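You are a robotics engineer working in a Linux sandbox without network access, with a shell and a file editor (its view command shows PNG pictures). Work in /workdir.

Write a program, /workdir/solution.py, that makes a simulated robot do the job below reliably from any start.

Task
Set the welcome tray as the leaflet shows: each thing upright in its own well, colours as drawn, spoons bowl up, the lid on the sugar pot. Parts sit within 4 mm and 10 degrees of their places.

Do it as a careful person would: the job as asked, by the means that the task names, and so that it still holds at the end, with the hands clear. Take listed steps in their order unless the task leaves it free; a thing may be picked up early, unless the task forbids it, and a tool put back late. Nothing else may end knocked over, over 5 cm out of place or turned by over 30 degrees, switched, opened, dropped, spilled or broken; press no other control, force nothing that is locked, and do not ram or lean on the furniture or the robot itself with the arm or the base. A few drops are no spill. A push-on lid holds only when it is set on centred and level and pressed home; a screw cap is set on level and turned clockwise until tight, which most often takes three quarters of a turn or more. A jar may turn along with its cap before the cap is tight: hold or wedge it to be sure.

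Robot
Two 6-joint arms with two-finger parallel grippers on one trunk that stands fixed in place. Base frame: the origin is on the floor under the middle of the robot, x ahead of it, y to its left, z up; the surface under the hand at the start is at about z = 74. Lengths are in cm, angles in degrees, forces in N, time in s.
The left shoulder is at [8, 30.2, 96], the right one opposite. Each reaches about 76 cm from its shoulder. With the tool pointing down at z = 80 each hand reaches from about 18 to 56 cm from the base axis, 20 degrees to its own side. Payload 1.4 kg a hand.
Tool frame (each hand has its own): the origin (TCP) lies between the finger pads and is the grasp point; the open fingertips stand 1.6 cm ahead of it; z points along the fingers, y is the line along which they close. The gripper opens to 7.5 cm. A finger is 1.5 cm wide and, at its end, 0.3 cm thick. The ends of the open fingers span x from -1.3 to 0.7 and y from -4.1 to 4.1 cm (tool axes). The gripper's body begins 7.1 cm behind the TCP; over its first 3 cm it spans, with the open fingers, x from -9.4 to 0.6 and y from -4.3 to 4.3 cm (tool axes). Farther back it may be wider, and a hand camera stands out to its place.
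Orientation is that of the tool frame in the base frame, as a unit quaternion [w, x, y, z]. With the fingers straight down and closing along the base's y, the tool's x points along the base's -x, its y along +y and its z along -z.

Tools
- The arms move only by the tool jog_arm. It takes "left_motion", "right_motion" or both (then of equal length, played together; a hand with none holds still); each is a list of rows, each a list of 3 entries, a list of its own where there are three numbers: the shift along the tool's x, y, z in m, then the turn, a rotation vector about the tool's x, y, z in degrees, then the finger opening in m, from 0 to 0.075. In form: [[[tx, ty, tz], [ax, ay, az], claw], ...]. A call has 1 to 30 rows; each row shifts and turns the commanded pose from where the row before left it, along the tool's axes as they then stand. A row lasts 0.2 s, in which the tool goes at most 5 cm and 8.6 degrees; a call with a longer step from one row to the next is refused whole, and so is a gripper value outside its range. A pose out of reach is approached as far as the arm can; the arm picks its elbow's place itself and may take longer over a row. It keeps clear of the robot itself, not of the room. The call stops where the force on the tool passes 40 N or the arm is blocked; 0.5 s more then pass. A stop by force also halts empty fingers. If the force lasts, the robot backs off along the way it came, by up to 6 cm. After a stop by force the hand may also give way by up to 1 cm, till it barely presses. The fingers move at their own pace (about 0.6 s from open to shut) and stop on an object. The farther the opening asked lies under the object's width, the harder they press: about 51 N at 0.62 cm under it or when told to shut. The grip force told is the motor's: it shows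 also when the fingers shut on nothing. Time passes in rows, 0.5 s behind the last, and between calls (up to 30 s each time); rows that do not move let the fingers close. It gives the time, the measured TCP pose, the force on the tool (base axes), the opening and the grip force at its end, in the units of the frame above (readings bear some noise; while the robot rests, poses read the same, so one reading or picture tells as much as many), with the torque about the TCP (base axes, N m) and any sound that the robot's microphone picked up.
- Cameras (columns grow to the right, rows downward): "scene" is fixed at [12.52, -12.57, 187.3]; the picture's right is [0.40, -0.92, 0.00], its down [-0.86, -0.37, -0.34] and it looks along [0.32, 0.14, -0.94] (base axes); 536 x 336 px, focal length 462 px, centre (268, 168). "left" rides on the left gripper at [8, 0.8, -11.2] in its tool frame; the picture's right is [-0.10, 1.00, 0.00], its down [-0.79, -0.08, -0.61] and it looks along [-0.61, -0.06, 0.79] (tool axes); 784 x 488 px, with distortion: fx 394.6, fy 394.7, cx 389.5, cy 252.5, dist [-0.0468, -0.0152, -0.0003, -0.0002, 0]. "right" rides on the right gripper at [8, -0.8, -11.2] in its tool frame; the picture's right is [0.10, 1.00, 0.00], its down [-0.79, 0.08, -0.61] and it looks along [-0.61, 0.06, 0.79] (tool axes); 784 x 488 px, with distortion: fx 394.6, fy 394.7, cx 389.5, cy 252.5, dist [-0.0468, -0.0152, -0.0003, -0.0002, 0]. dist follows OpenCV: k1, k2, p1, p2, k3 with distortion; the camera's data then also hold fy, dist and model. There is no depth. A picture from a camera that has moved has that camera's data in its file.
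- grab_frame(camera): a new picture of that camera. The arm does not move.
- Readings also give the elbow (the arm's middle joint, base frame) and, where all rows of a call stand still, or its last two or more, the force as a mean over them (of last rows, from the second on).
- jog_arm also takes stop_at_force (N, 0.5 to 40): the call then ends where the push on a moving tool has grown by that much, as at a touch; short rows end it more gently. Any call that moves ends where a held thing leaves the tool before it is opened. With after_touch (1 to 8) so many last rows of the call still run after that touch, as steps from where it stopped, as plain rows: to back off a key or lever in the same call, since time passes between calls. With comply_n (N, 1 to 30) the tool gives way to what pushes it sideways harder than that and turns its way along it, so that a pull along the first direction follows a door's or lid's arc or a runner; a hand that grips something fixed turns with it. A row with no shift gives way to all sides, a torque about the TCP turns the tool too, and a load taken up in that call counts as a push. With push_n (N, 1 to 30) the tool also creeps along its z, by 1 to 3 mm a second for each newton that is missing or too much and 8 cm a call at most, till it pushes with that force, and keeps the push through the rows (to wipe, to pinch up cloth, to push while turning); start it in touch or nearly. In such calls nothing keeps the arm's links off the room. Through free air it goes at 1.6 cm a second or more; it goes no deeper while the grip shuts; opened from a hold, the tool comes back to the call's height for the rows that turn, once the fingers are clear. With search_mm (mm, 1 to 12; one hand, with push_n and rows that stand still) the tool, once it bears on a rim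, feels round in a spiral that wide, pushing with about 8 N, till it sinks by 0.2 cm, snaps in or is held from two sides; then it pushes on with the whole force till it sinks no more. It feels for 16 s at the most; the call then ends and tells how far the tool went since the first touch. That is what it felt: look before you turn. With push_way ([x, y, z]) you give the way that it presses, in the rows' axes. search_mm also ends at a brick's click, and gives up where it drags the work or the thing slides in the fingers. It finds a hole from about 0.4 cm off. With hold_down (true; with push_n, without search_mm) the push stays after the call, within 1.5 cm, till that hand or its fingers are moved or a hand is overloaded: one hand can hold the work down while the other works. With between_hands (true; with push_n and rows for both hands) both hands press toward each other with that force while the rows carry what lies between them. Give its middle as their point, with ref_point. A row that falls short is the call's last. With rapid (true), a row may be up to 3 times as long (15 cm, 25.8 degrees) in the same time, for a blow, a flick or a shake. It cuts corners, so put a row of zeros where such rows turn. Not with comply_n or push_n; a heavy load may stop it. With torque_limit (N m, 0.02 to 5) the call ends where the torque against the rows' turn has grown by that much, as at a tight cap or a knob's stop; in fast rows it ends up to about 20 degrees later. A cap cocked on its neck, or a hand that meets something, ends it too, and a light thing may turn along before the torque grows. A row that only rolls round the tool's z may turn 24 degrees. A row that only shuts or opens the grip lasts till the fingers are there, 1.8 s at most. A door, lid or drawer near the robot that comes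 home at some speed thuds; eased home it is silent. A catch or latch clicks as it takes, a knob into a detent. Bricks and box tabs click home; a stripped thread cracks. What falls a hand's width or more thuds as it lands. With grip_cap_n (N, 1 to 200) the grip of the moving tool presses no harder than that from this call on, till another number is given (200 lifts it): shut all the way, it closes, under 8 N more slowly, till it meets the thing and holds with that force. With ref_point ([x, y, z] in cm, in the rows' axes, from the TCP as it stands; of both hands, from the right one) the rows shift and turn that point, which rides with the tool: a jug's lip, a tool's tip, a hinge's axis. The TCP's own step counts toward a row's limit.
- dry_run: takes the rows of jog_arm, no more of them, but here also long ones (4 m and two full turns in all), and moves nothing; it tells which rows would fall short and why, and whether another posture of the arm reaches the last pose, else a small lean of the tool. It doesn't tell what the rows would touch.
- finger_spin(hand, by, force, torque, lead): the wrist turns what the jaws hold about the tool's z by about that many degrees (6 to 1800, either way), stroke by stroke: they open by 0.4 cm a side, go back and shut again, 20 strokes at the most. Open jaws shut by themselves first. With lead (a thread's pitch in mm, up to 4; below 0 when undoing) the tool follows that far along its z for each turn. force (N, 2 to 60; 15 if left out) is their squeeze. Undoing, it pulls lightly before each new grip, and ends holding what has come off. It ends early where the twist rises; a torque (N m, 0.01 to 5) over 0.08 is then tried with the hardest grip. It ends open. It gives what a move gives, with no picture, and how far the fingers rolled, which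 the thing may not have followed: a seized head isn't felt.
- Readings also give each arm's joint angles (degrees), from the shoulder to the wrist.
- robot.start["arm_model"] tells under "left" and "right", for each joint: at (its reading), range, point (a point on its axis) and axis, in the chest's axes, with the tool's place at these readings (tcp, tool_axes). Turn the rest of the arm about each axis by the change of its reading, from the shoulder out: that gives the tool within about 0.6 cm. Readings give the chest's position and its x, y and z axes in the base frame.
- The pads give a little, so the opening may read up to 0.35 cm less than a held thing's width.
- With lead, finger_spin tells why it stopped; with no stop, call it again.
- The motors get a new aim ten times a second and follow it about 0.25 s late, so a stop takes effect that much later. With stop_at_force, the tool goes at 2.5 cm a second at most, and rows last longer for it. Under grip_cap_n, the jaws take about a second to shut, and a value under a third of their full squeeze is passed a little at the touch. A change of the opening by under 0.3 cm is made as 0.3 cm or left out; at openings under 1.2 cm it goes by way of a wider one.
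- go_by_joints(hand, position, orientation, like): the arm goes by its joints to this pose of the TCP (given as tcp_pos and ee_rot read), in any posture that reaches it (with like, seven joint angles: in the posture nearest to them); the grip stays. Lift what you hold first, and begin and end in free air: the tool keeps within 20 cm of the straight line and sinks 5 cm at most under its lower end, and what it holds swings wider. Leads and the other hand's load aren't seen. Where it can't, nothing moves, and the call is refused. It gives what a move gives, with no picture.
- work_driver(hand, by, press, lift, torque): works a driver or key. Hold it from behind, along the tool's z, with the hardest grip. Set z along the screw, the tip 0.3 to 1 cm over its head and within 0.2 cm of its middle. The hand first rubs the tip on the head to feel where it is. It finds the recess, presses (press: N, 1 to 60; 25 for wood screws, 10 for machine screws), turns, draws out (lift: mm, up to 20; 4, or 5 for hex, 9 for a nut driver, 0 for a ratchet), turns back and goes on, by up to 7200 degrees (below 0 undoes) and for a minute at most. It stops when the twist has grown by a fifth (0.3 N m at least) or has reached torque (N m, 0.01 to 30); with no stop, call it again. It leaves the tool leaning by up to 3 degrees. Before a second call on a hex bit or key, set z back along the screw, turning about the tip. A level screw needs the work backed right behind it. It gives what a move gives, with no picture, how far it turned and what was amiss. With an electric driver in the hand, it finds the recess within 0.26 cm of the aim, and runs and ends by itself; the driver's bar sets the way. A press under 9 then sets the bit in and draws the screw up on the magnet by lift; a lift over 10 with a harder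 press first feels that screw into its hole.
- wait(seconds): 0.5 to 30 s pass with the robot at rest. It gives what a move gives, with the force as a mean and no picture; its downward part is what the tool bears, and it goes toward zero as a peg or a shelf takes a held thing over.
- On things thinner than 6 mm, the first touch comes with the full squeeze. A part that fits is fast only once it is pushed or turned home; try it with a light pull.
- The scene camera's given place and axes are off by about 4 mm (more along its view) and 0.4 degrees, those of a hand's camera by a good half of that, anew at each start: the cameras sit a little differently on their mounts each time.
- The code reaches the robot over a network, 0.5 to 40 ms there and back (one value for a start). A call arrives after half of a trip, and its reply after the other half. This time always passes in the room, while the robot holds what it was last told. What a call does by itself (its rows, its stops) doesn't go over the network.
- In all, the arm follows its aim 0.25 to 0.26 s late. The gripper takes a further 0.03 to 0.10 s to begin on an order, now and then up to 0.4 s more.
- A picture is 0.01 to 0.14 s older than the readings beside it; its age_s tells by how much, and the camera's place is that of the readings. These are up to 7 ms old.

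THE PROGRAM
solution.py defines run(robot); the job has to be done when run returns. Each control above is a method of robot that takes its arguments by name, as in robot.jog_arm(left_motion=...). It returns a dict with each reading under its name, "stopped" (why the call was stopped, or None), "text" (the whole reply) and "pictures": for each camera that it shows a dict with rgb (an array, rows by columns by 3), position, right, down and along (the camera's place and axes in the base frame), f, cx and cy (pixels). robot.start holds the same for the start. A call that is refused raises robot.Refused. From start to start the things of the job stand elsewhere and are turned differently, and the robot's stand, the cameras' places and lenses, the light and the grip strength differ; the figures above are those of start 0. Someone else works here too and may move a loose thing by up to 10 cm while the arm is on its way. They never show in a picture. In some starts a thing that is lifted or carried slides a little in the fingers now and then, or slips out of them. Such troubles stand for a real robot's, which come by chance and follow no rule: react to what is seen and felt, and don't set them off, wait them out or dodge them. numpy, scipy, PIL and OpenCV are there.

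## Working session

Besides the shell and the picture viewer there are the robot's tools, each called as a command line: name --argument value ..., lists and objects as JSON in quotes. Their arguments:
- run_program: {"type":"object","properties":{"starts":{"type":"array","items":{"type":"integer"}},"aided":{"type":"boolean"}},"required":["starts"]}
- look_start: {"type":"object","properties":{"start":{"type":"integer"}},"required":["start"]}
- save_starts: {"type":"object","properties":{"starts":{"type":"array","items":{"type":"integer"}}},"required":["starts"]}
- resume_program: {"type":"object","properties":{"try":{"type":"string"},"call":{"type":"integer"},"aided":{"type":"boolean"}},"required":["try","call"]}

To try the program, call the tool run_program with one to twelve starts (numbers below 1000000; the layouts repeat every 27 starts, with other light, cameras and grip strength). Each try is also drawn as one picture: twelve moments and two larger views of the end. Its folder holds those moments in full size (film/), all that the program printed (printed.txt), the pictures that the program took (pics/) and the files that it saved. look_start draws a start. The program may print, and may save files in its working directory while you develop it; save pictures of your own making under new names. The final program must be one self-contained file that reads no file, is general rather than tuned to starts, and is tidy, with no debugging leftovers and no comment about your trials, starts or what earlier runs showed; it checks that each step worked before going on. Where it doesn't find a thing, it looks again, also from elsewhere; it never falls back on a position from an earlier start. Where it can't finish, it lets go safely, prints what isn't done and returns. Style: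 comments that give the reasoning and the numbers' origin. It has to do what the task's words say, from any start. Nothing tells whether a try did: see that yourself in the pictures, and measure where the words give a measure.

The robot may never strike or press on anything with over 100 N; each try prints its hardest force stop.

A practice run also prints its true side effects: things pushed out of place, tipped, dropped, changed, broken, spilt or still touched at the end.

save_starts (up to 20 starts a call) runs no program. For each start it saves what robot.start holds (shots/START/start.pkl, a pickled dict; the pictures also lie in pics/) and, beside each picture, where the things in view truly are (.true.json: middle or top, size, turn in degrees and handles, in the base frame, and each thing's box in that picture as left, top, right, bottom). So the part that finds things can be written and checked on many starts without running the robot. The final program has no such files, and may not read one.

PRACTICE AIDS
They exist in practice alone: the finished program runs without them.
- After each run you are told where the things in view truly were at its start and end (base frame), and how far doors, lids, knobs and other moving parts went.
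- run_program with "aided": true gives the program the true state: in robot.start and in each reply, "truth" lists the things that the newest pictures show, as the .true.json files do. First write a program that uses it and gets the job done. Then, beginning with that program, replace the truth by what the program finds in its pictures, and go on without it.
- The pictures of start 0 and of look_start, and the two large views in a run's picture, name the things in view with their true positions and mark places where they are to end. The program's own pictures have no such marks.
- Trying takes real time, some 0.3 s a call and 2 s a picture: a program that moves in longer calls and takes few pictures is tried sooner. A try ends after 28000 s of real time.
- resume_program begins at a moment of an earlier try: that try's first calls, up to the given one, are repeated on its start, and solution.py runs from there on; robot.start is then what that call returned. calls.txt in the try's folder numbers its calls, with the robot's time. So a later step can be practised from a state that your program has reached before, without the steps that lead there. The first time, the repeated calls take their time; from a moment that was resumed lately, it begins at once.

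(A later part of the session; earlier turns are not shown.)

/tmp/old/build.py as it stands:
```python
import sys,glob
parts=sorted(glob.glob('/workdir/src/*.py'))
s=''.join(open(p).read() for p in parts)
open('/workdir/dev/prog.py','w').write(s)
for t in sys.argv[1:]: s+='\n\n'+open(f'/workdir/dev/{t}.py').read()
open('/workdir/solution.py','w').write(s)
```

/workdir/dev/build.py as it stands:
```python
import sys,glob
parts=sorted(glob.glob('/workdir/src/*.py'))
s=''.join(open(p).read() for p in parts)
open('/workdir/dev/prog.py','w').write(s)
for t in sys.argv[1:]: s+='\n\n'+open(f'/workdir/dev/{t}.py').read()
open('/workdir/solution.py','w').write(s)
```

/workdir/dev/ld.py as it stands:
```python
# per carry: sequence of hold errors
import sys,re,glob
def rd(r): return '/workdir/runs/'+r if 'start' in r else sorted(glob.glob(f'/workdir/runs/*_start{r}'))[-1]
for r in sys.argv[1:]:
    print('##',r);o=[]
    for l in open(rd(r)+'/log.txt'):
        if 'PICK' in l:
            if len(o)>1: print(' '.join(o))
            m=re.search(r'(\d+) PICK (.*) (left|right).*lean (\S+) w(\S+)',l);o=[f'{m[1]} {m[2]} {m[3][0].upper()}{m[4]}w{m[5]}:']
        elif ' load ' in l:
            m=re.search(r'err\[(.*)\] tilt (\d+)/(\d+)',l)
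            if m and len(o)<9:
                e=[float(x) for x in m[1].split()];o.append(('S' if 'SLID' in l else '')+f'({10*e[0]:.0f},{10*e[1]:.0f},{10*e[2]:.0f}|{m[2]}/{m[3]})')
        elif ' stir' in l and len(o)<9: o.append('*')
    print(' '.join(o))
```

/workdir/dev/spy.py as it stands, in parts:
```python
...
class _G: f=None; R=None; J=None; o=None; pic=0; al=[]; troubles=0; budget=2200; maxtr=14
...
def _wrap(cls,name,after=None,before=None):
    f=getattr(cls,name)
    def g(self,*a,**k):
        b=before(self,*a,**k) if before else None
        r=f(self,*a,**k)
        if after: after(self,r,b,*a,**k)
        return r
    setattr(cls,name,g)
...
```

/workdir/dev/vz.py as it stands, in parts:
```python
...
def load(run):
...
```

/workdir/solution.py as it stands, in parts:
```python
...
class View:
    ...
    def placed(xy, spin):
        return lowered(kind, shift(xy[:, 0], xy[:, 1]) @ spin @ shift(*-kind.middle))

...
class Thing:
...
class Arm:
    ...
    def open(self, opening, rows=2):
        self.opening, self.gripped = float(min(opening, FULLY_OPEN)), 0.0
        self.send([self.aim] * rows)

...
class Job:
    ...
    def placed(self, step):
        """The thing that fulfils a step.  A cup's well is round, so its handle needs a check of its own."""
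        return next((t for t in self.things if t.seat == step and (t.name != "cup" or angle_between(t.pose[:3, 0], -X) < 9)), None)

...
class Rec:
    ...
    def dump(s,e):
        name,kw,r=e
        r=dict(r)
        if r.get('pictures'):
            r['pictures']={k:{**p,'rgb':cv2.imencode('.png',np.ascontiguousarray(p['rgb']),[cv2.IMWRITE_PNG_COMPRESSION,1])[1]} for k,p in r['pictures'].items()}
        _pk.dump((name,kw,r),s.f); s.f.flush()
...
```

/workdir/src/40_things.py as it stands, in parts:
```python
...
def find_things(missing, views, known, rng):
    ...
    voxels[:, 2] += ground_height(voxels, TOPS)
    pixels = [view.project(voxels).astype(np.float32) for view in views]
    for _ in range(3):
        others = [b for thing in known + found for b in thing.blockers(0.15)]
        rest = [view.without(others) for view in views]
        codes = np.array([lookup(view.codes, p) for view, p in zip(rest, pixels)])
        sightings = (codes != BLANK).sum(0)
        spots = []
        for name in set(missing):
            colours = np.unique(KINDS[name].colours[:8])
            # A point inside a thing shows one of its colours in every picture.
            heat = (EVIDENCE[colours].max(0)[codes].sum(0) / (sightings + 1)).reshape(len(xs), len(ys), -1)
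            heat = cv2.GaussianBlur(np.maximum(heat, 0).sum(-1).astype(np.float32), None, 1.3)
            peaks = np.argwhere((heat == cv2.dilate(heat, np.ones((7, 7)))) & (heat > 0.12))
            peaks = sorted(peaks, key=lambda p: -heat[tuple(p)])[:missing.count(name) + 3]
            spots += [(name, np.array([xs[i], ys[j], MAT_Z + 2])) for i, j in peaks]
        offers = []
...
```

run_program --starts '[8,2]' --aided true

```text
start 8: the program ran to its end; ended at 1392 s after 1018 calls; force stops 0; side effects: none; picture: runs/025_start8/film.png
truly, at the start (base frame, cm): blue tea carton middle [63.8, 14.9, 78.4], turned 59.0 degrees; green tea carton middle [61.5, 31.5, 78.4], turned -90.0 degrees; yellow tea carton middle [61.5, 23.7, 78.4], turned -90.0 degrees; shortbread packet middle [47.4, 34.6, 79.0], turned 84.0 degrees; shortbread packet middle [55.1, 22.8, 79.0], turned 49.0 degrees; small milk bottle middle [50.8, 16.4, 79.8], turned 82.0 degrees; mini red jam jar middle [46.5, 24.9, 77.4], turned 85.0 degrees; mini orange jam jar middle [45.0, 16.5, 77.4], turned -90.0 degrees; mini purple jam jar middle [42.7, 33.2, 77.4], turned -94.0 degrees; gold coffee capsule middle [36.0, 9.0, 76.7], turned 66.0 degrees; teal coffee capsule middle [35.0, 2.4, 76.7], turned -2.0 degrees; gold coffee capsule middle [53.6, 30.5, 76.7], turned -8.0 degrees; teal coffee capsule middle [36.5, -5.3, 76.7], turned 21.0 degrees; blue rimmed cup middle [38.7, -30.7, 78.1], turned -172.0 degrees; coffee spoon middle [62.4, -30.2, 80.9], turned -90.0 degrees; blue rimmed cup middle [45.2, -40.6, 78.1], turned 154.0 degrees
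truly, at the end (base frame, cm): blue tea carton middle [59.2, 6.7, 79.0], turned 90.0 degrees; green tea carton middle [59.3, 0.8, 79.0], turned -90.0 degrees; yellow tea carton middle [59.3, -5.0, 79.0], turned -90.0 degrees; shortbread packet middle [59.3, -11.0, 79.6], turned 90.0 degrees; shortbread packet middle [59.3, -15.5, 79.6], turned -90.0 degrees; small milk bottle middle [59.3, -21.7, 80.4], turned 63.0 degrees; mini red jam jar middle [52.5, 6.6, 78.2], turned 21.0 degrees; mini orange jam jar middle [52.5, 0.4, 78.2], turned -56.0 degrees; mini purple jam jar middle [52.4, -5.8, 78.2], turned -78.0 degrees; gold coffee capsule middle [45.6, 7.7, 77.7], turned 60.0 degrees; teal coffee capsule middle [45.6, 2.8, 77.7], turned 25.0 degrees; gold coffee capsule middle [45.6, -2.3, 77.7], turned -44.0 degrees; teal coffee capsule middle [45.7, -7.3, 77.7], turned 5.0 degrees; blue rimmed cup middle [44.9, -21.5, 79.1], turned 179.0 degrees; coffee spoon middle [52.7, -18.9, 81.0], turned -90.0 degrees; blue rimmed cup middle [44.9, -13.3, 79.1], turned 179.0 degrees
Not done: card, orange jam

start 2: the program ran to its end; ended at 1558 s after 1097 calls; force stops 0; side effects: none; picture: runs/025_start2/film.png
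truly, at the start (base frame, cm): blue tea carton middle [51.5, 15.9, 78.4], turned -90.0 degrees; green tea carton middle [50.7, 32.1, 78.4], turned 54.0 degrees; yellow tea carton middle [48.6, 23.1, 78.4], turned 133.0 degrees; shortbread packet middle [40.7, 34.9, 79.0], turned -103.0 degrees; shortbread packet middle [35.6, 23.8, 79.0], turned -163.0 degrees; small milk bottle middle [43.5, 17.0, 79.8], turned -90.0 degrees; mini red jam jar middle [27.5, 10.6, 77.4], turned -175.0 degrees; mini orange jam jar middle [24.5, 0.6, 77.4], turned -79.0 degrees; mini purple jam jar middle [30.2, 16.7, 77.4], turned 85.0 degrees; gold coffee capsule middle [26.3, 34.0, 76.7], turned 32.0 degrees; teal coffee capsule middle [37.4, 18.1, 76.7], turned 138.0 degrees; gold coffee capsule middle [24.4, 23.7, 76.7], turned -148.0 degrees; teal coffee capsule middle [26.1, -11.0, 76.7], turned -30.0 degrees; blue rimmed cup middle [26.3, -22.5, 78.1], turned -68.0 degrees; coffee spoon middle [52.4, -30.2, 80.9], turned -90.0 degrees; blue rimmed cup middle [29.4, -38.8, 78.1], turned -151.0 degrees
truly, at the end (base frame, cm): blue tea carton middle [49.3, 6.6, 79.0], turned -90.0 degrees; green tea carton middle [49.3, 0.9, 79.0], turned -90.0 degrees; yellow tea carton middle [49.2, -5.0, 79.0], turned 90.0 degrees; shortbread packet middle [49.3, -15.6, 79.6], turned 90.0 degrees; shortbread packet middle [49.3, -11.2, 79.6], turned -90.0 degrees; small milk bottle middle [49.3, -21.7, 80.4], turned -96.0 degrees; mini red jam jar middle [42.5, 6.7, 78.2], turned -177.0 degrees; mini orange jam jar middle [42.5, 0.4, 78.2], turned 128.0 degrees; mini purple jam jar middle [42.4, -5.7, 78.2], turned 144.0 degrees; gold coffee capsule middle [35.7, 7.8, 77.7], turned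 67.0 degrees; teal coffee capsule middle [35.6, 2.6, 77.7], turned -42.0 degrees; gold coffee capsule middle [35.6, -2.4, 77.7], turned 95.0 degrees; teal coffee capsule middle [35.6, -7.2, 77.7], turned 132.0 degrees; blue rimmed cup middle [34.8, -21.6, 79.1], turned 180.0 degrees; coffee spoon middle [43.0, -18.9, 81.0], turned -90.0 degrees; blue rimmed cup middle [34.8, -13.4, 79.1], turned -179.0 degrees
The tray is set.
```

```bash
cd /workdir/dev; python sm.py 8 2; python ld.py 8 2
```

```text
## 025_start8 1018 END cpu 165
86 blue tea: L36w4.6 >36 True blue tea c0.57 s0.98 d0.09 err[ 0.04 0.04 -0. ] tilt 0/0
121 green tea: L36w4.6 >36 True green tea c0.68 s0.96 d0.05 err[ 0.07 0.08 -0.02] tilt 0/0
157 yellow tea: L46w4.6 ! the yellow tea had to be looked at from elsewhere; L46w4.6 >46 True yellow tea c0.36 s0.92 d0.27 err[-0.03 0.07 0.02] tilt 0/0
211 shortbread 1: L24w3.0 >24spot R24w3.0 >24 True shortbread 1 c0.67 s0.77 d0.16 err[-0.11 -0.02 0.01] tilt 0/0
278 shortbread 2: L24w1.6 >24spot R24w3.0 >24 True shortbread 2 c0.63 s0.93 d0.09 err[ 0.01 0.05 -0.05] tilt 0/0
344 milk: R46w4.2 >46 True milk c0.23 s0.86 d0.16 err[-0.05 -0.04 -0.03] tilt 0/0
380 card: R0w0.2 ! the card slipped out of the fingers; S ! nothing found that can be moved there; S ! nothing found that can be moved there; S ! nothing found that can be moved there;
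438 red jam: L24w4.0 >24 True red jam c0.44 s0.73 d0.04 err[ 0.01 0.01 -0.02] tilt 0/0
473 orange jam: L27w4.0 >24 * True orange jam c0.44 s0.77 d0.06 err[-0.08 0.08 0.01] tilt 0/0
512 purple jam: L19w4.0 >24 True purple jam c0.30 s0.66 d0.03 err[0.01 0.07 0.09] tilt 0/0
548 pot: R24w5.2 >24 True pot c0.45 s0.66 d0.01 [-0.08 -5.39 78.27] 
583 lid: R12w1.3 >12 True lid c0.80 s0.97 d0.03 [-0.08 -5.38 80.88] 
618 spoon 1: R25w2.1 r >24 True spoon 1 c0.03 s0.94 d0.05 err[-0.07 0.06 0.05] tilt 0/0
655 spoon 2: R25w2.1 >24 None spoon 2 c-0.02 s0.55 d0.12 err[ 0.01 -3.95 0.07] tilt 1/0
691 gold capsule 1: L-0w3.4 >-0 True gold capsule 1 c0.66 s0.85 d0.09 err[-0.08 0.08 0.04] tilt 1/0
727 teal capsule 1: L0w3.4 >-0 True teal capsule 1 c0.61 s0.96 d0.10 err[-0.09 0.03 -0.01] tilt 1/0
764 gold capsule 2: L21w3.4 >24 *** True gold capsule 2 c0.58 s0.86 d0.08 err[-0.09 -0.01 0.02] tilt 0/0
820 teal capsule 2: R-5w3.4 >0 True teal capsule 2 c0.59 s0.96 d0.14 err[-0.07 0.  0.03] tilt 1/0
856 cup 1: R24w5.7 >24 True cup 1 c0.42 s0.62 d0.14 err[-0.11 -0.02 0.08] tilt 1/0
892 cup 2: R24w5.7 >24 True cup 2 c0.49 s0.60 d0.03 err[-0.07 0.07 0.07] tilt 1/0
943 card: ! nothing found that can be moved there; S ! nothing found that can be moved there; S ! nothing found that can be moved there;
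979 card: ! nothing found that can be moved there; S ! nothing found that can be moved there; S ! nothing found that can be moved there; ! card, orange jam;
## 025_start2 1097 END cpu 155
84 blue tea: L24w2.2 >24 * True blue tea c0.82 s0.97 d0.08 err[-0.  0.06 -0.01] tilt 0/0
119 green tea: L24w2.2 >24 ! the left arm fell short;
155 yellow tea: L36w2.2 ! the left arm fell short; L24w2.2 >24spot R24w2.2 r >24 True yellow tea c0.59 s0.85 d0.08 err[ 0.01 0.1 -0.04] tilt 0/0
228 shortbread 1: L46w3.0 >46 * True shortbread 1 c0.39 s0.94 d0.08 err[-0.02 0.05 -0.01] tilt 0/0
265 shortbread 2: L24w1.6 >24spot R24w1.6 >24 True shortbread 2 c0.70 s0.81 d0.09 err[ 0.06 0.12 -0.06] tilt 0/0
332 milk: R36w4.2 >36 True milk c0.36 s0.85 d0.03 err[ 0.02 0.05 -0.06] tilt 0/0
368 card: R0w0.2 >9 slid None >0 slid None >3 R12w0.2 >15 slid None >9 None card c-0.21 s0.31 d0.09 [10.25 2.  81.75] 
520 red jam: L0w4.0 >-0 True red jam c0.55 s0.78 d0.05 err[ 0.03 0.03 -0.04] tilt 0/0
556 orange jam: L-0w4.0 >0 True orange jam c0.57 s0.81 d0.10 err[0.05 0.09 0.02] tilt 1/0
592 purple jam: R26w4.0 >24 True purple jam c0.39 s0.66 d0.15 err[-0.02 0.02 0.01] tilt 1/0
629 pot: R0w5.2 >-0 True pot c0.50 s0.63 d0.06 [-0.15 -5.43 78.29] 
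666 lid: R-0w1.3 >0 True lid c0.87 s0.93 d0.07 [-0.22 -5.44 80.9 ] 
704 spoon 1: R25w2.1 >24 * None spoon 1 c-0.07 s0.58 d0.20 err[-0.35 0.09 0.09] tilt 0/5
742 spoon 2: R25w2.1 >24 True spoon 2 c0.04 s0.90 d0.06 err[-0.29 -3.9  0.05] tilt 1/5
778 gold capsule 1: L-0w3.4 >0 True gold capsule 1 c0.66 s0.95 d0.10 err[-0.09 -0.  0.01] tilt 0/0
814 teal capsule 1: L-0w3.4 >0 True teal capsule 1 c0.61 s0.95 d0.07 err[-0.  0.08 -0.01] tilt 0/0
851 gold capsule 2: L-0w3.4 >-0 * True gold capsule 2 c0.60 s0.95 d0.13 err[0.02 0.08 0. ] tilt 1/0
887 teal capsule 2: R-0w3.4 >-0 True teal capsule 2 c0.57 s1.00 d0.13 err[ 0.  -0.01 0.03] tilt 1/0
925 cup 1: R12w5.7 >12 R24w5.7 >24 True cup 1 c0.40 s0.62 d0.03 err[-0.05 0.04 0.1 ] tilt 1/0
997 cup 2: R12w5.7 >12 True cup 2 c0.54 s0.67 d0.08 err[-0.03 0.1  0.1 ] tilt 0/0
1046 purple jam: R3w4.0 >12 ! The tray is set.; True purple jam c0.19 s0.70 d0.11 err[0.02 0.04 0.01] tilt 1/0
## 8
88 blue tea L36w4.6: (1,1,0|1/0) (0,0,-0|0/1)
125 green tea L36w4.6: (1,1,-0|2/1) (1,1,-0|1/2)
179 yellow tea L46w4.6: (0,1,1|1/1) (-0,1,-2|0/0)
215 shortbread L24w3.0: (-0,1,-0|0/0)
245 shortbread R24w3.0: (1,0,-1|0/1) (1,0,-1|0/0)
282 shortbread L24w1.6: (0,-0,0|1/1)
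312 shortbread R24w3.0: (1,0,-0|2/2) (1,-0,-1|1/1)
348 milk R46w4.2: (-1,1,1|2/2) (0,0,1|1/0)
442 red jam L24w4.0: (-0,1,0|1/1) (-0,1,0|0/0)
477 orange jam L27w4.0: (-0,1,1|2/0) * (-1,1,1|2/1)
516 purple jam L19w4.0: (-0,1,0|1/1) (-1,1,1|2/0)
622 spoon R25w2.1: (-0,0,0|2/2) (-0,1,1|0/0)
659 spoon R25w2.1: (-3,-40,36|1/0) (0,-40,1|1/0)
695 gold capsule L-0w3.4: (-1,1,-1|2/1) (0,1,1|0/2)
731 teal capsule L0w3.4: (-0,-1,0|2/1) (-0,-0,0|0/2)
768 gold capsule L21w3.4: (-2,1,-0|1/4) * (-1,1,0|1/2) * (-1,1,1|0/3) * (-1,1,0|1/1)
824 teal capsule R-5w3.4: (-1,0,0|2/1) (-1,1,0|0/2)
860 cup R24w5.7: (-1,-0,0|1/1) (-0,1,1|0/1)
897 cup R24w5.7: (-1,0,1|0/0) (-1,0,1|0/1)
## 2
86 blue tea L24w2.2: (1,-0,0|1/1) * (0,0,-0|1/1)
123 green tea L24w2.2: (0,0,-0|0/0) (0,1,-0|0/1)
164 yellow tea L24w2.2: (1,1,0|0/0)
194 yellow tea R24w2.2: (0,0,-0|1/1) (0,1,-0|0/0)
232 shortbread L46w3.0: (1,1,-0|2/0) * (0,1,-0|1/1)
269 shortbread L24w1.6: (-0,-0,1|1/1)
300 shortbread R24w1.6: (0,2,-1|1/1) (0,2,-1|0/0)
336 milk R36w4.2: (-0,1,0|1/1) (0,1,-0|2/0)
524 red jam L0w4.0: (0,0,-0|1/1) (0,0,0|1/0)
560 orange jam L-0w4.0: (1,0,0|2/0) (-0,0,-0|2/1)
597 purple jam R26w4.0: (-0,0,0|3/0) (-1,1,0|1/2)
708 spoon R25w2.1: (-0,0,0|2/2) * (-0,-0,1|0/0)
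746 spoon R25w2.1: (-4,-41,37|2/5) (-4,-39,1|0/5)
782 gold capsule L-0w3.4: (-1,0,-0|2/4) (-0,-1,-0|0/2)
818 teal capsule L-0w3.4: (-0,0,-0|2/0) (-0,1,0|0/2)
855 gold capsule L-0w3.4: (1,0,-0|1/3) * (-0,0,-0|0/2)
892 teal capsule R-0w3.4: (1,-1,1|3/3) (-0,-1,1|1/2)
929 cup R12w5.7: (-0,1,1|0/0) (-1,1,0|1/0)
965 cup R24w5.7: (-1,0,2|1/1) (-1,1,1|1/1)
1001 cup R12w5.7: (-0,1,0|0/1) (-1,1,1|0/0)
1048 purple jam R3w4.0: (-0,0,-1|3/1) (-1,0,-0|0/3)
```

View /workdir/runs/025_start8/film.png

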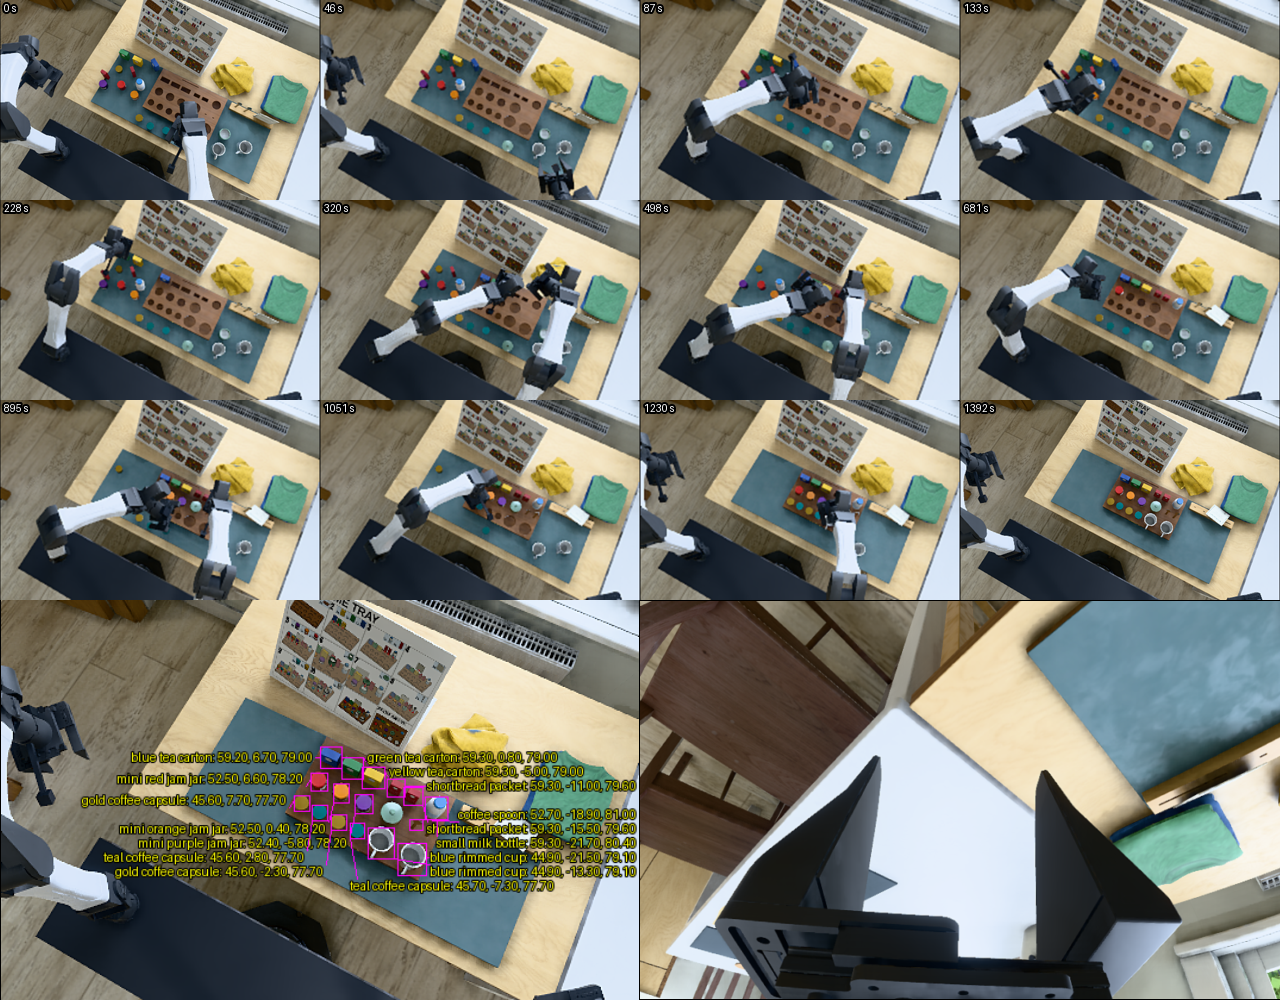

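```bash
cd /workdir/dev; awk '$1>=380 && $1<=400' ../runs/025_start8/log.txt | cut -c1-170; cat gr.py; python gr.py 025_start8 383 398 | cut -c1-220
```

```text
 380   pic 91 left 226/0.78 d0.01,0.02
 380   confirm milk True milk c0.23 s0.86 d0.16 [  6.1  -14.17  80.37] err[-0.05 -0.04 -0.03] tilt 0/0
 380 ===== card cpu 79
 384 PICK card right [  9.02 -36.65  80.78] lean 0 w0.2 site [ 0.   0.  10.3] [-21.  56. -37.  49.   8.  71.]
 387   pic 92 right 11/0.39 d0.01,0.02 27/0.96 d0.08,0.16 27/0.96 d0.19,0.13
 390   pic 93 right 27/0.96 d0.07,0.10
 391    glide [-0.61 -0.1  -0.23] miss [ 0.01  0.06 -0.08] 0.4 
 392    glide [ 0.36 -0.06 -0.75] miss [-0.07  0.08 -0.01] 0.1 
 393    glide [ 0.39 -0.08 -0.72] miss [ 0.21 -0.09 -0.08] 0.4 
 394    glide [-0.21  0.09  0.08] miss [-0.23  0.04 -0.07] 0.3 
 396   shut (4.0,) 0.32 6.7
 397    glide [1.31 0.   0.5 ] miss [-0.41  0.07 -0.05] 1.0 [ 13.95 -36.62  76.9 ]
 398    glide [ 0.41 -0.07  0.65] miss [-0.35  0.06 -0.02] 0.7 [ 14.05 -36.69  77.55]
 399    glide [ 0.35 -0.06  0.62] miss [-0.33  0.07 -0.24] 0.8 [ 14.06 -36.63  77.92]
 400 PRINT card: the card slipped out of the fingers
# gripper trace: gr.py RUN a b
import pickle,sys
run=sys.argv[1];a,b=map(int,sys.argv[2:4])
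f=open(f'/workdir/runs/{run}/log.pkl','rb');n=0
while n<b:
    name,kw,r=pickle.load(f)
    if name in('start','note'): continue
    n+=1
    if n<a or name!='jog_arm': continue
    s='left' if 'left_motion' in kw else 'right';m=kw[s+'_motion']
    print(n,r['t'],len(m),'cmd',round(m[-1][2]*100,2),'cap',kw.get('grip_cap_n',''),'w',r[s+'_width'],'f',r[s+'_finger_force'],r[s+'_tcp_pos'],r[s+'_contact_force'],(r['stopped'] or '')[:60],r.get('sound') or '')
386 563.0 19 cmd 3.0 cap  w 2.96 f 0.1 [61.78, -43.98, 92.33] [-9.8, 4.4, -3.3]  
389 565.1 5 cmd 3.0 cap  w 2.96 f 0.0 [61.6, -43.98, 88.61] [4.7, -2.0, 1.5]  
391 566.6 4 cmd 3.0 cap  w 2.96 f 0.0 [60.99, -44.0, 88.32] [2.6, -1.2, -0.7]  
392 568.1 5 cmd 3.0 cap  w 2.96 f 0.0 [61.28, -43.96, 87.55] [-2.6, 0.8, -0.2]  
393 569.4 4 cmd 3.0 cap  w 2.96 f 0.0 [61.9, -44.11, 86.78] [3.8, -1.2, 0.7]  
394 570.5 3 cmd 3.0 cap  w 2.96 f 0.1 [61.43, -43.98, 86.77] [0.0, 0.3, -0.6]  
395 573.0 6 cmd 1.1 cap  w 1.16 f 0.1 [61.58, -44.0, 87.4] [0.1, -0.4, 0.3]  
396 574.8 4 cmd 0.0 cap 4.0 w 0.32 f 6.7 [61.14, -43.9, 87.2] [-2.7, 1.8, -0.1]  
397 576.3 5 cmd 0.0 cap  w 0.38 f 6.8 [62.05, -43.81, 87.67] [1.9, -1.7, 0.5]  
398 577.6 4 cmd 0.0 cap  w 0.38 f 7.1 [62.1, -43.8, 88.3] [-0.9, 0.5, -0.9]  
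```

```bash
cd /workdir/dev; awk '$1>=368 && $1<=520' ../runs/025_start2/log.txt | grep -v "  pic" | cut -c1-150
```

```text
 368   confirm milk True milk c0.36 s0.85 d0.03 [  6.17 -14.18  80.34] err[ 0.02  0.05 -0.06] tilt 0/0
 368 ===== card cpu 71
 372 PICK card right [  9.03 -36.68  80.79] lean 0 w0.2 site [ 0.   0.  10.3] [-22.  54. -36.  68.   2.  68.]
 379    glide [-0.47 -0.08 -0.82] miss [ 0.12 -0.12 -0.06] 0.3 
 380    glide [-0.02  0.12 -0.88] miss [-0.07  0.05 -0.28] 0.2 
 381    glide [ 0.15 -0.05 -0.52] miss [-0.04 -0.01 -0.05] 0.5 
 383   shut (4.0,) 0.14 20.2
 384    glide [0.36 0.   0.5 ] miss [-0.42  0.09 -0.06] 1.0 [  9.65 -36.65  76.06]
 385    glide [ 0.42 -0.09  0.66] miss [-0.39  0.06 -0.12] 1.2 [  9.65 -36.66  76.59]
 386    glide [ 0.39 -0.06  0.72] miss [-0.31  0.03 -0.09] 0.7 [  9.8  -36.71  77.23]
 387    glide [ 0.31 -0.03  0.69] miss [-0.04 -0.07 -0.01] 0.5 [ 10.13 -36.84  77.92]
 388    glide [0.04 0.07 0.71] miss [-0.13 -0.01 -0.12] 0.5 [ 10.03 -36.77  78.5 ]
 389   shut (20.0,) 0.14 20.5
 393   witness dist 42 angle 54 slant 66 cpu 0.4
 393  PUT [10.25  2.   76.5 ] 0.9 lean 9 [ 23.  56. -41.  67.  -3. 114.]
 394    glide [-1.5  -0.39 -0.45] miss [-0.11  0.03 -0.27] 0.5 [ 9.77  2.33 78.94]
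 396   load  s0.85 w0.14 dh [ 0.19  0.02  0.05  0.04  0.24 -0.08] foot [ 9.77  2.49 78.95] 
 397    glide [ 0.09 -0.18 -0.64] miss [-0.04 -0.12 -0.12] 0.4 [ 9.78  2.29 78.18]
 398    glide [ 0.04  0.12 -0.98] miss [0.02 0.04 0.48] 0.4 [ 9.96  2.48 77.7 ]
 399    glide [ 0.53 -0.04 -0.58] miss [-0.25 -0.03  0.55] 0.2 [10.16  2.35 77.66]
 400    glide [ 0.75  0.03 -0.55] miss [-0.59  0.01  0.58] 0.7 [10.24  2.37 77.68]
 401    glide [ 0.09 -0.01 -0.58] miss [-0.03  0.07  0.1 ] 0.3 [10.39  2.49 77.21]
 402   shut (4.0,) 0.14 20.2
 404    glide [ 0.35 -0.02 -0.05] miss [ 0.03 -0.06 -0.12] 0.3 [11.01  2.32 77.07]
 405   shut (4.0,) 0.16 24.6
 406    glide [-0.16  0.04 -0.01] miss [0.04 0.1  0.04] 0.3 [10.83  2.5  77.11]
 407    glide [ 0.35 -0.1  -0.12] miss [-0.25 -0.02  0.09] 0.7 [10.95  2.36 77.09]
 408    glide [ 0.59  0.02 -0.19] miss [-0.58 -0.09  0.15] 1.2 [10.99  2.29 77.05]
 409    glide [ 0.58 -0.71 -0.05] miss [-0.58  0.45  0.14] 1.5 [11.02  2.2  77.15]
 410    glide [ 0.58  0.6  -0.73] miss [-0.63 -0.15  0.66] 1.8 [10.93  1.99 77.05]
 411    glide [ 0.63  0.25 -0.96] miss [-0.61 -0.2   0.95] 1.9 [10.9   2.   77.03]
 413   slotfit [ 0.1  -0.    0.13  0.12 -2.93  0.11] 0.35608187 [0.16]
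 414    glide [0.  0.  2.9] miss [ 0.04  0.01 -0.71] 0.4 [10.79  1.97 79.25]
 415   shut (20.0,) 0.13 22.8
 416    glide [-0.86 -0.1  -0.06] miss [-0.06  0.02 -0.2 ] 0.3 [ 9.82  2.38 79.  ]
 418   load SLID s0.81 w0.13 dh [-0.47 -0.03 -1.43 -0.05 10.31  0.2 ] foot [ 9.63  2.72 80.55] 
 418  DOWN None [-0.62  0.72  4.05]
 424   witness dist 43 angle 47 slant 74 cpu 0.3
 424  PUT [  9.07 -36.75  75.6 ] 1.6 lean 0 [-17.  57. -39.  70. -10.  73.]
 425    glide [-0.48 -0.28 -0.54] miss [ 0.13 -0.07  0.35] 0.7 [  8.94 -36.49  79.36]
 427   load SLID s0.78 w0.13 dh [ 0.29  0.02  1.81 -0.13  1.28  0.01] foot [  8.98 -36.31  77.55] 
 427  DOWN None [-0.09  0.44  1.95]
 433   witness dist 43 angle 49 slant 74 cpu 0.3
 433  PUT [  9.07 -36.75  75.6 ] 1.6 lean 3 [-17.  51. -33.  66. -10.  73.]
 434    glide [-0.4  -0.33  0.67] miss [-0.03  0.15 -0.34] 0.5 [  8.59 -36.19  78.67]
 436   load  s0.85 w0.13 dh [-0.01  0.    0.06  0.14 -1.54 -0.13] foot [  8.56 -36.39  78.61] 
 437    glide [ 0.03 -0.26 -0.49] miss [-0.02  0.07  0.1 ] 0.1 [  8.72 -36.31  78.22]
 438    glide [ 0.02 -0.07 -1.2 ] miss [-0.04  0.05  0.46] 0.3 [  8.72 -36.27  77.48]
 439    glide [ 0.59 -0.05 -0.56] miss [-0.34  0.1   0.61] 0.4 [  8.88 -36.19  77.52]
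 440    glide [ 0.84 -0.1  -0.61] miss [-0.5   0.08  0.62] 1.1 [  9.1  -36.18  77.52]
 441    glide [-0.   -0.08 -0.62] miss [-0.24  0.04  0.59] 0.2 [  9.  -36.3  77.5]
 442   shut (4.0,) 0.13 23.0
 444    glide [ 0.15 -0.01 -0.99] miss [0.08 0.04 0.01] 0.4 [  9.39 -36.26  76.23]
 445   shut (4.0,) 0.14 25.1
 446    glide [-0.12 -0.05  0.13] miss [ 0.06  0.02 -0.1 ] 0.3 [  9.34 -36.3   76.02]
 447    glide [ 0.07 -0.02 -0.  ] miss [0.16 0.03 0.04] 0.4 [  9.65 -36.32  76.07]
 448    glide [-0.04 -0.03 -0.14] miss [-0.03  0.05 -0.02] 0.3 [  9.55 -36.27  75.9 ]
 449    glide [ 0.03 -0.85  0.12] miss [0.03 0.08 0.03] 0.2 [  9.6  -37.06  76.06]
 450    glide [-0.03  0.99 -0.71] miss [ 0.02 -0.27  0.14] 0.2 [  9.58 -37.13  75.55]
 451    glide [-0.02  0.37 -0.44] miss [-0.01 -0.23  0.41] 0.3 [  9.62 -37.01  75.53]
 453   slotfit [ 0.11 -0.01 -0.05 -0.48 -0.17  0.23] 0.6602855 [0.14]
 453  DOWN True [ 0. -0.  0.]
 456    glide [-0.14 -0.    2.73] miss [ 0.01 -0.04  0.03] 0.0 
 459   confirm card None card 2 c0.11 s0.36 d0.08 [  9.07 -36.75  80.85] 
 463 PICK card right [  9.07 -36.75  80.85] lean 12 w0.2 site [ 0.   0.  10.3] [ -17.   50.  -30.   69.   13. -107.]
 470    glide [-0.24  0.07 -0.74] miss [ 0.07 -0.02 -0.19] 0.3 
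 471    glide [ 0.04  0.02 -0.82] miss [-0.14 -0.   -0.2 ] 0.2 
 472    glide [ 0.22  0.   -0.6 ] miss [-0.08 -0.01 -0.13] 0.3 
 473    glide [0.08 0.01 0.13] miss [0.15 0.02 0.02] 0.4 
 475   shut (4.0,) 0.15 20.3
 476    glide [0.35 0.   0.5 ] miss [-0.41  0.08 -0.06] 1.2 [  9.58 -36.63  76.05]
 477    glide [ 0.41 -0.08  0.66] miss [-0.38  0.1  -0.24] 1.2 [  9.61 -36.61  76.47]
 478    glide [ 0.38 -0.1   0.84] miss [-0.49  0.06 -0.27] 1.0 [  9.54 -36.64  77.04]
 479    glide [ 0.49 -0.06  0.87] miss [-0.11  0.08 -0.19] 0.4 [ 10.04 -36.62  77.73]
 480    glide [ 0.11 -0.08  0.89] miss [-0.07 -0.03 -0.02] 0.3 [ 10.1  -36.75  78.61]
 481   shut (20.0,) 0.14 20.5
 485   witness dist 37 angle 74 slant 55 cpu 0.4
 485  PUT [10.25  2.   76.5 ] 0.9 lean 15 [ 29.  53. -37.  56.   3. -61.]
 486    glide [-2.09 -0.52 -0.59] miss [ 0.02 -0.07 -0.39] 0.7 [ 9.81  2.25 78.8 ]
 488   load SLID s0.83 w0.14 dh [-0.69 -0.   -0.32 -0.26 10.    0.01] foot [ 9.69  1.94 79.29] 
 488  DOWN None [-0.56 -0.06  2.79]
 494   witness dist 27 angle 80 slant 49 cpu 0.3
 494  PUT [10.25  2.   76.5 ] 0.9 lean 9 [ 24.  52. -35.  56.  16. -65.]
 495    glide [-1.26 -0.35 -0.56] miss [ 0.08  0.07 -0.07] 0.4 [10.01  2.45 79.14]
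 497   load  s0.90 w0.14 dh [0.13 0.01 0.27 0.32 1.13 0.02] foot [10.02  2.39 78.85] 
 498    glide [-0.05 -0.2  -0.58] miss [ 0.01  0.01 -0.03] 0.2 [ 9.89  2.41 78.28]
 499    glide [-0.01 -0.01 -1.07] miss [0.01 0.04 0.4 ] 0.4 [ 9.96  2.47 77.64]
 500    glide [ 0.54 -0.04 -0.5 ] miss [-0.23 -0.02  0.53] 0.3 [10.2   2.4  77.65]
 501    glide [ 0.73  0.02 -0.53] miss [-0.45  0.06  0.56] 0.9 [10.34  2.46 77.66]
 502    glide [-0.05 -0.06 -0.56] miss [0.06 0.22 0.51] 0.6 [10.57  2.68 77.65]
 503   shut (4.0,) 0.14 20.7
 505    glide [ 0.28 -0.13 -0.48] miss [-0.03 -0.01 -0.2 ] 0.2 [10.97  2.38 76.99]
 506   shut (4.0,) 0.14 22.3
 507    glide [-0.15  0.05  0.1 ] miss [-0.21 -0.14 -0.15] 0.3 [10.53  2.25 76.91]
 508    glide [0.6  0.14 0.07] miss [0.06 0.03 0.13] 0.4 [11.46  2.43 77.15]
 509    glide [ 0.28 -0.03 -0.22] miss [ 0.09 -0.09  0.19] 0.3 [11.92  2.34 77.14]
 510    glide [-0.09 -0.71 -0.09] miss [ 0.06  0.   -0.05] 0.3 [11.85  1.63 77.  ]
 511    glide [-0.06  1.06 -0.41] miss [-0.04 -0.17 -0.08] 0.4 [11.74  1.79 76.35]
 512    glide [ 0.04  0.27 -0.22] miss [-0.06 -0.07  0.09] 0.2 [11.73  1.96 76.22]
 514   slotfit [-0.05  0.03 -0.3   0.37  1.36 -0.11] 0.53409857 [0.14]
 514  DOWN True [-0.  0.  0.]
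 517    glide [-0.46 -0.    2.89] miss [ 0.04 -0.11  0.05] 0.2 
 520   confirm card None card c-0.21 s0.31 d0.09 [10.25  2.   81.75] 
 520 ===== red jam cpu 81
```

```bash
cd /workdir/dev; cat rp.py | head -40; python gr.py 025_start8 398 402 | cut -c1-220; python gr.py 025_start2 381 390 | cut -c1-200;  python gr.py 025_start2 401 416 | cut -c1-200; ls ../runs/025_start8; df -h /workdir | tail -1
```

```text
# replay calibration offline
from d1 import *
import glob,os
class Fake:
    def __init__(s,st): s.start=st
    def grab_frame(s,camera): return s.next
def replay(s):
    run=os.path.basename(sorted(glob.glob(f'/workdir/runs/01[01]_start{s}'))[-1]);log=vz.load(run);rb=Fake(log[0][2])
    base=find_tray(rb.start['pictures']['scene']);arms={n:Arm(rb,n,base) for n in SIDE};V=[]
    bl=FIXED+[(block(*PLATFORM[:2],(80,PLATFORM[2])),base,.5)]
    for name,kw,r in log:
        if name=='jog_arm':
            a=arms['left' if 'left_motion' in kw else 'right'];a.reply=r;a.note(a.to_joints(a.reading()))
        if name=='grab_frame':
            rb.next=r;v=arms[kw['camera']].look(bl);v.name=kw['camera'];V.append(v)
    return V,arms
if __name__=='__main__':
    A=[]
    for s in S:
        V,arms=replay(s);P=pickle.load(open(f'/workdir/data/p{s}.pkl','rb'));line=[]
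        for k,(v,(p,good)) in enumerate(zip(V,P)):
            if good:
                e=(lever(v.pose[:3,2]*22)[:3]@between(v.pose,p)*10);A.append(e)
                if abs(e).max()>2.5: line.append(f'{k}:{e.round().astype(int)}')
        print(s,' '.join(line),[a.calibration.state[24:27] for a in arms.values()],flush=True)
        if len(sys.argv)>1:
            D=data(s)
            for v,w in zip(D['V'],V): v.pose=w.pose
            pickle.dump(D,open(f'/workdir/data/{s}.pkl','wb'))
    print(np.mean(A,0),np.std(A,0))
398 577.6 4 cmd 0.0 cap  w 0.38 f 7.1 [62.1, -43.8, 88.3] [-0.9, 0.5, -0.9]  
399 578.9 4 cmd 0.0 cap  w 0.36 f 6.4 [62.12, -43.78, 88.67] [-5.9, 1.2, -1.0]  
400 580.5 5 cmd 0.0 cap  w 0.0 f 45.0 [62.42, -43.94, 89.68] [-0.4, -0.5, 0.0] stopped in row 4 (right hand): the held thing left the tool; 
401 581.6 2 cmd 1.2 cap  w 1.2 f 0.0 [62.42, -43.96, 89.71] [-2.0, 0.6, 0.5]  
402 582.8 3 cmd 1.2 cap  w 1.2 f 0.1 [62.51, -43.98, 90.65] [-2.7, 1.3, -1.1]  
381 562.6 4 cmd 3.0 cap  w 3.11 f 0.0 [52.04, -43.78, 86.66] [0.6, -0.4, 0.0]  
382 565.6 6 cmd 1.1 cap  w 1.15 f 0.1 [52.02, -43.8, 86.37] [-0.8, 1.0, -0.3]  
383 567.1 4 cmd 0.0 cap 4.0 w 0.14 f 20.2 [51.82, -43.76, 86.36] [0.8, -0.5, 1.7]  
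384 568.4 4 cmd 0.0 cap  w 0.14 f 20.4 [51.77, -43.66, 86.83] [-0.7, -0.7, 0.3]  
385 569.8 4 cmd 0.0 cap  w 0.14 f 20.8 [51.8, -43.68, 87.35] [-2.7, 1.0, -0.5]  
386 571.1 4 cmd 0.0 cap  w 0.14 f 19.9 [51.88, -43.71, 88.0] [-0.3, -0.2, -1.4]  
387 572.4 4 cmd 0.0 cap  w 0.14 f 19.9 [52.15, -43.81, 88.65] [-3.4, 1.2, -0.3]  
388 574.0 5 cmd 0.0 cap  w 0.14 f 20.5 [52.06, -43.74, 89.25] [-0.8, 0.2, -0.5]  
389 575.3 4 cmd 0.0 cap 20.0 w 0.14 f 20.5 [52.06, -43.74, 89.26] [0.0, 0.7, -0.2]  
401 594.1 5 cmd 0.0 cap  w 0.14 f 20.3 [52.39, -6.16, 87.74] [2.4, 1.3, -0.2]  
402 595.5 4 cmd 0.0 cap 4.0 w 0.14 f 20.2 [52.39, -6.17, 87.74] [1.8, 0.7, 0.3]  
403 596.4 2 cmd 1.1 cap  w 1.14 f 0.0 [52.43, -6.21, 87.74] [-1.0, -0.4, -1.0]  
404 597.7 4 cmd 1.1 cap  w 1.14 f 0.1 [52.82, -6.3, 87.55] [0.5, 0.3, 0.1]  
405 599.3 4 cmd 0.0 cap 4.0 w 0.16 f 24.6 [52.77, -6.27, 87.57] [-1.5, -1.3, 0.6]  
406 600.8 5 cmd 0.0 cap  w 0.16 f 24.9 [52.64, -6.1, 87.6] [1.9, 1.3, -0.2]  
407 602.3 5 cmd 0.0 cap  w 0.16 f 24.6 [52.76, -6.25, 87.57] [-2.6, -0.6, -0.8]  
408 604.1 6 cmd 0.0 cap  w 0.16 f 25.5 [52.78, -6.33, 87.53] [-1.4, -0.4, 2.0]  
409 606.0 7 cmd 0.0 cap  w 0.16 f 25.1 [52.78, -6.58, 87.62] [2.3, 2.8, 1.9]  
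410 608.0 7 cmd 0.0 cap  w 0.17 f 24.5 [52.65, -6.06, 87.53] [-3.0, -1.9, 1.2]  
411 609.3 4 cmd 0.0 cap  w 0.16 f 24.8 [52.67, -6.02, 87.53] [-4.1, -3.9, 3.6]  
414 611.6 7 cmd 0.0 cap  w 0.13 f 22.9 [52.69, -6.05, 89.75] [3.0, 1.5, -0.9]  
415 613.0 4 cmd 0.0 cap 20.0 w 0.13 f 22.8 [52.69, -6.05, 89.75] [1.7, 0.7, -0.1]  
416 614.5 5 cmd 0.0 cap  w 0.13 f 23.4 [51.82, -6.19, 89.52] [2.9, 1.5, 0.3]  
calls.txt
film
film.png
log.pkl
log.txt
pics
printed.txt
solution.py
/dev/vda        252G   11G   71G  13% /
```

```bash
cd /workdir/dev; cat >> spy.py <<'EOF'

# ---- saved states for resume_program
_AF=('play','read','aim','dragged','width','opening','given_mount','mount','mat_rgb','parked','foot_in_base')
def _save(J,step):
    _pk.dump(dict(step=step,n=_G.R.n,pic=_G.pic,o=_G.o,base=J.base,rng=J.rng,last=J.last_seen,things=[(t.name,t.pose,t.seat,t.doubted) for t in J.things],
        arms=[(dict(a.calibration.__dict__),{k:getattr(a,k) for k in _AF},a.lens.__dict__) for a in J.arms]),open(f'job_{_G.R.n}.pk','wb'))
_wrap(Job,'fulfil',None,lambda J,s:None if J.placed(s) else _save(J,s))
def _restore(J,path):
    S=_pk.load(open(path,'rb')); _G.R.n,_G.pic,_G.o=S['n'],S['pic'],S['o']; J.base,J.rng,J.last_seen=S['base'],S['rng'],S['last']
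    for n,p,s,d in S['things']:
        J.things.append(Thing(n,p,s)); J.things[-1].doubted=d
    for a,(c,f,l) in zip(J.arms,S['arms']):
        a.calibration.__dict__.update(c); a.__dict__.update(f); a.lens.__dict__.update(l); a.reply=_G.R.start
    return S['step']
EOF
cat > offl.py <<'EOF'
# offline replay of a run with the present build (must make the same calls): offl.py RUN upto
import sys,os,pickle,cv2,numpy as np
run,upto=sys.argv[1],int(sys.argv[2])
f=open(f'/workdir/runs/{run}/log.pkl','rb')
def nxt():
    while True:
        name,kw,r=pickle.load(f)
        if name!='note':
            for p in (r.get('pictures') or {}).values(): p['rgb']=cv2.imdecode(p['rgb'],1)
            return name,kw,r
class Fake:
    class Refused(Exception): pass
    def __init__(s): s.start=nxt()[2]; s.k=0
    def __getattr__(s,name):
        def g(**kw):
            n,k,r=nxt(); s.k+=1
            assert n==name,(s.k,n,name)
            if s.k>upto: raise G['_Abort']()
            return r
        return g
os.makedirs('/tmp/off',exist_ok=True); os.chdir('/tmp/off')
G={'__name__':'sol'}; exec(compile(open('/workdir/solution.py').read(),'sol','exec'),G); G['run'](Fake())
os.system(f'cp job_*.pk /workdir/runs/{run}/; tail -n 3 log.txt; rm job_*.pk')
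EOF
python build.py rec spy; export OMP_NUM_THREADS=1; time python offl.py 025_start8 384; python offl.py 025_start2 372; ls ../runs/025_start8 ../runs/025_start2; sed -n 378,383p ../runs/025_start8/calls.txt | cut -c1-100
```

```text
AssertionError: (141, 'grab_frame', 'jog_arm')

 140 END cpu 51
Error
AssertionError: (102, 'grab_frame', 'jog_arm')

 101 END cpu 48
Error
../runs/025_start2:
calls.txt
film
film.png
job_84.pk
log.pkl
log.txt
pics
printed.txt
solution.py

../runs/025_start8:
calls.txt
film
film.png
job_121.pk
job_86.pk
log.pkl
log.txt
pics
printed.txt
solution.py
378 552.7 s jog_arm
379 552.7 s grab_frame
380 553.1 s grab_frame
381 553.5 s dry_run
382 558.6 s jog_arm
383 558.6 s dry_run
real	0m51.973s
user	0m51.041s
sys	0m0.434s
```

```bash
cd /workdir/dev; grep -n " pic " ../runs/025_start2/log.txt | awk '$2>=393 && $2<=414' | head; cat ovx.py | head -30
```

```text
319: 395   pic 87 right 210/0.97 d0.04,0.06
320: 396   pic 88 left 78/0.60 d0.02,0.04
336: 412   pic 89 right 181/0.89 d0.07,0.10
337: 413   pic 90 left 76/0.59 d0.01,0.02
# ovx.py run/pic[:name[:radius]] ...  overlays from several runs
from ov import *
ims=[];lab=[];C={}
for a in sys.argv[1:]:
    r,b=a.lstrip('-').split('/');p=b.split(':')
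    if r not in C: C={r:frames(r)}
    ims.append(draw(C[r][int(p[0])],p[1] if len(p)>1 else None,float(p[2]) if len(p)>2 else None,n=400,marks=a[0]!='-'));lab.append(a)
vz.mont(ims,min(len(ims),4 if ims[0].shape[1]<500 else 2),labels=lab)
```

```bash
cd /workdir/dev; sed -i 's/for name in set(missing):/for name in dict.fromkeys(missing):/' ../src/40_things.py; grep -n "set(" ../src/*.py; python ovx.py -025_start2/87 -025_start2/88 -025_start2/89 -025_start2/90
```

```text
../src/60_job.py:505:        thing, failed = arm.load, set()
```

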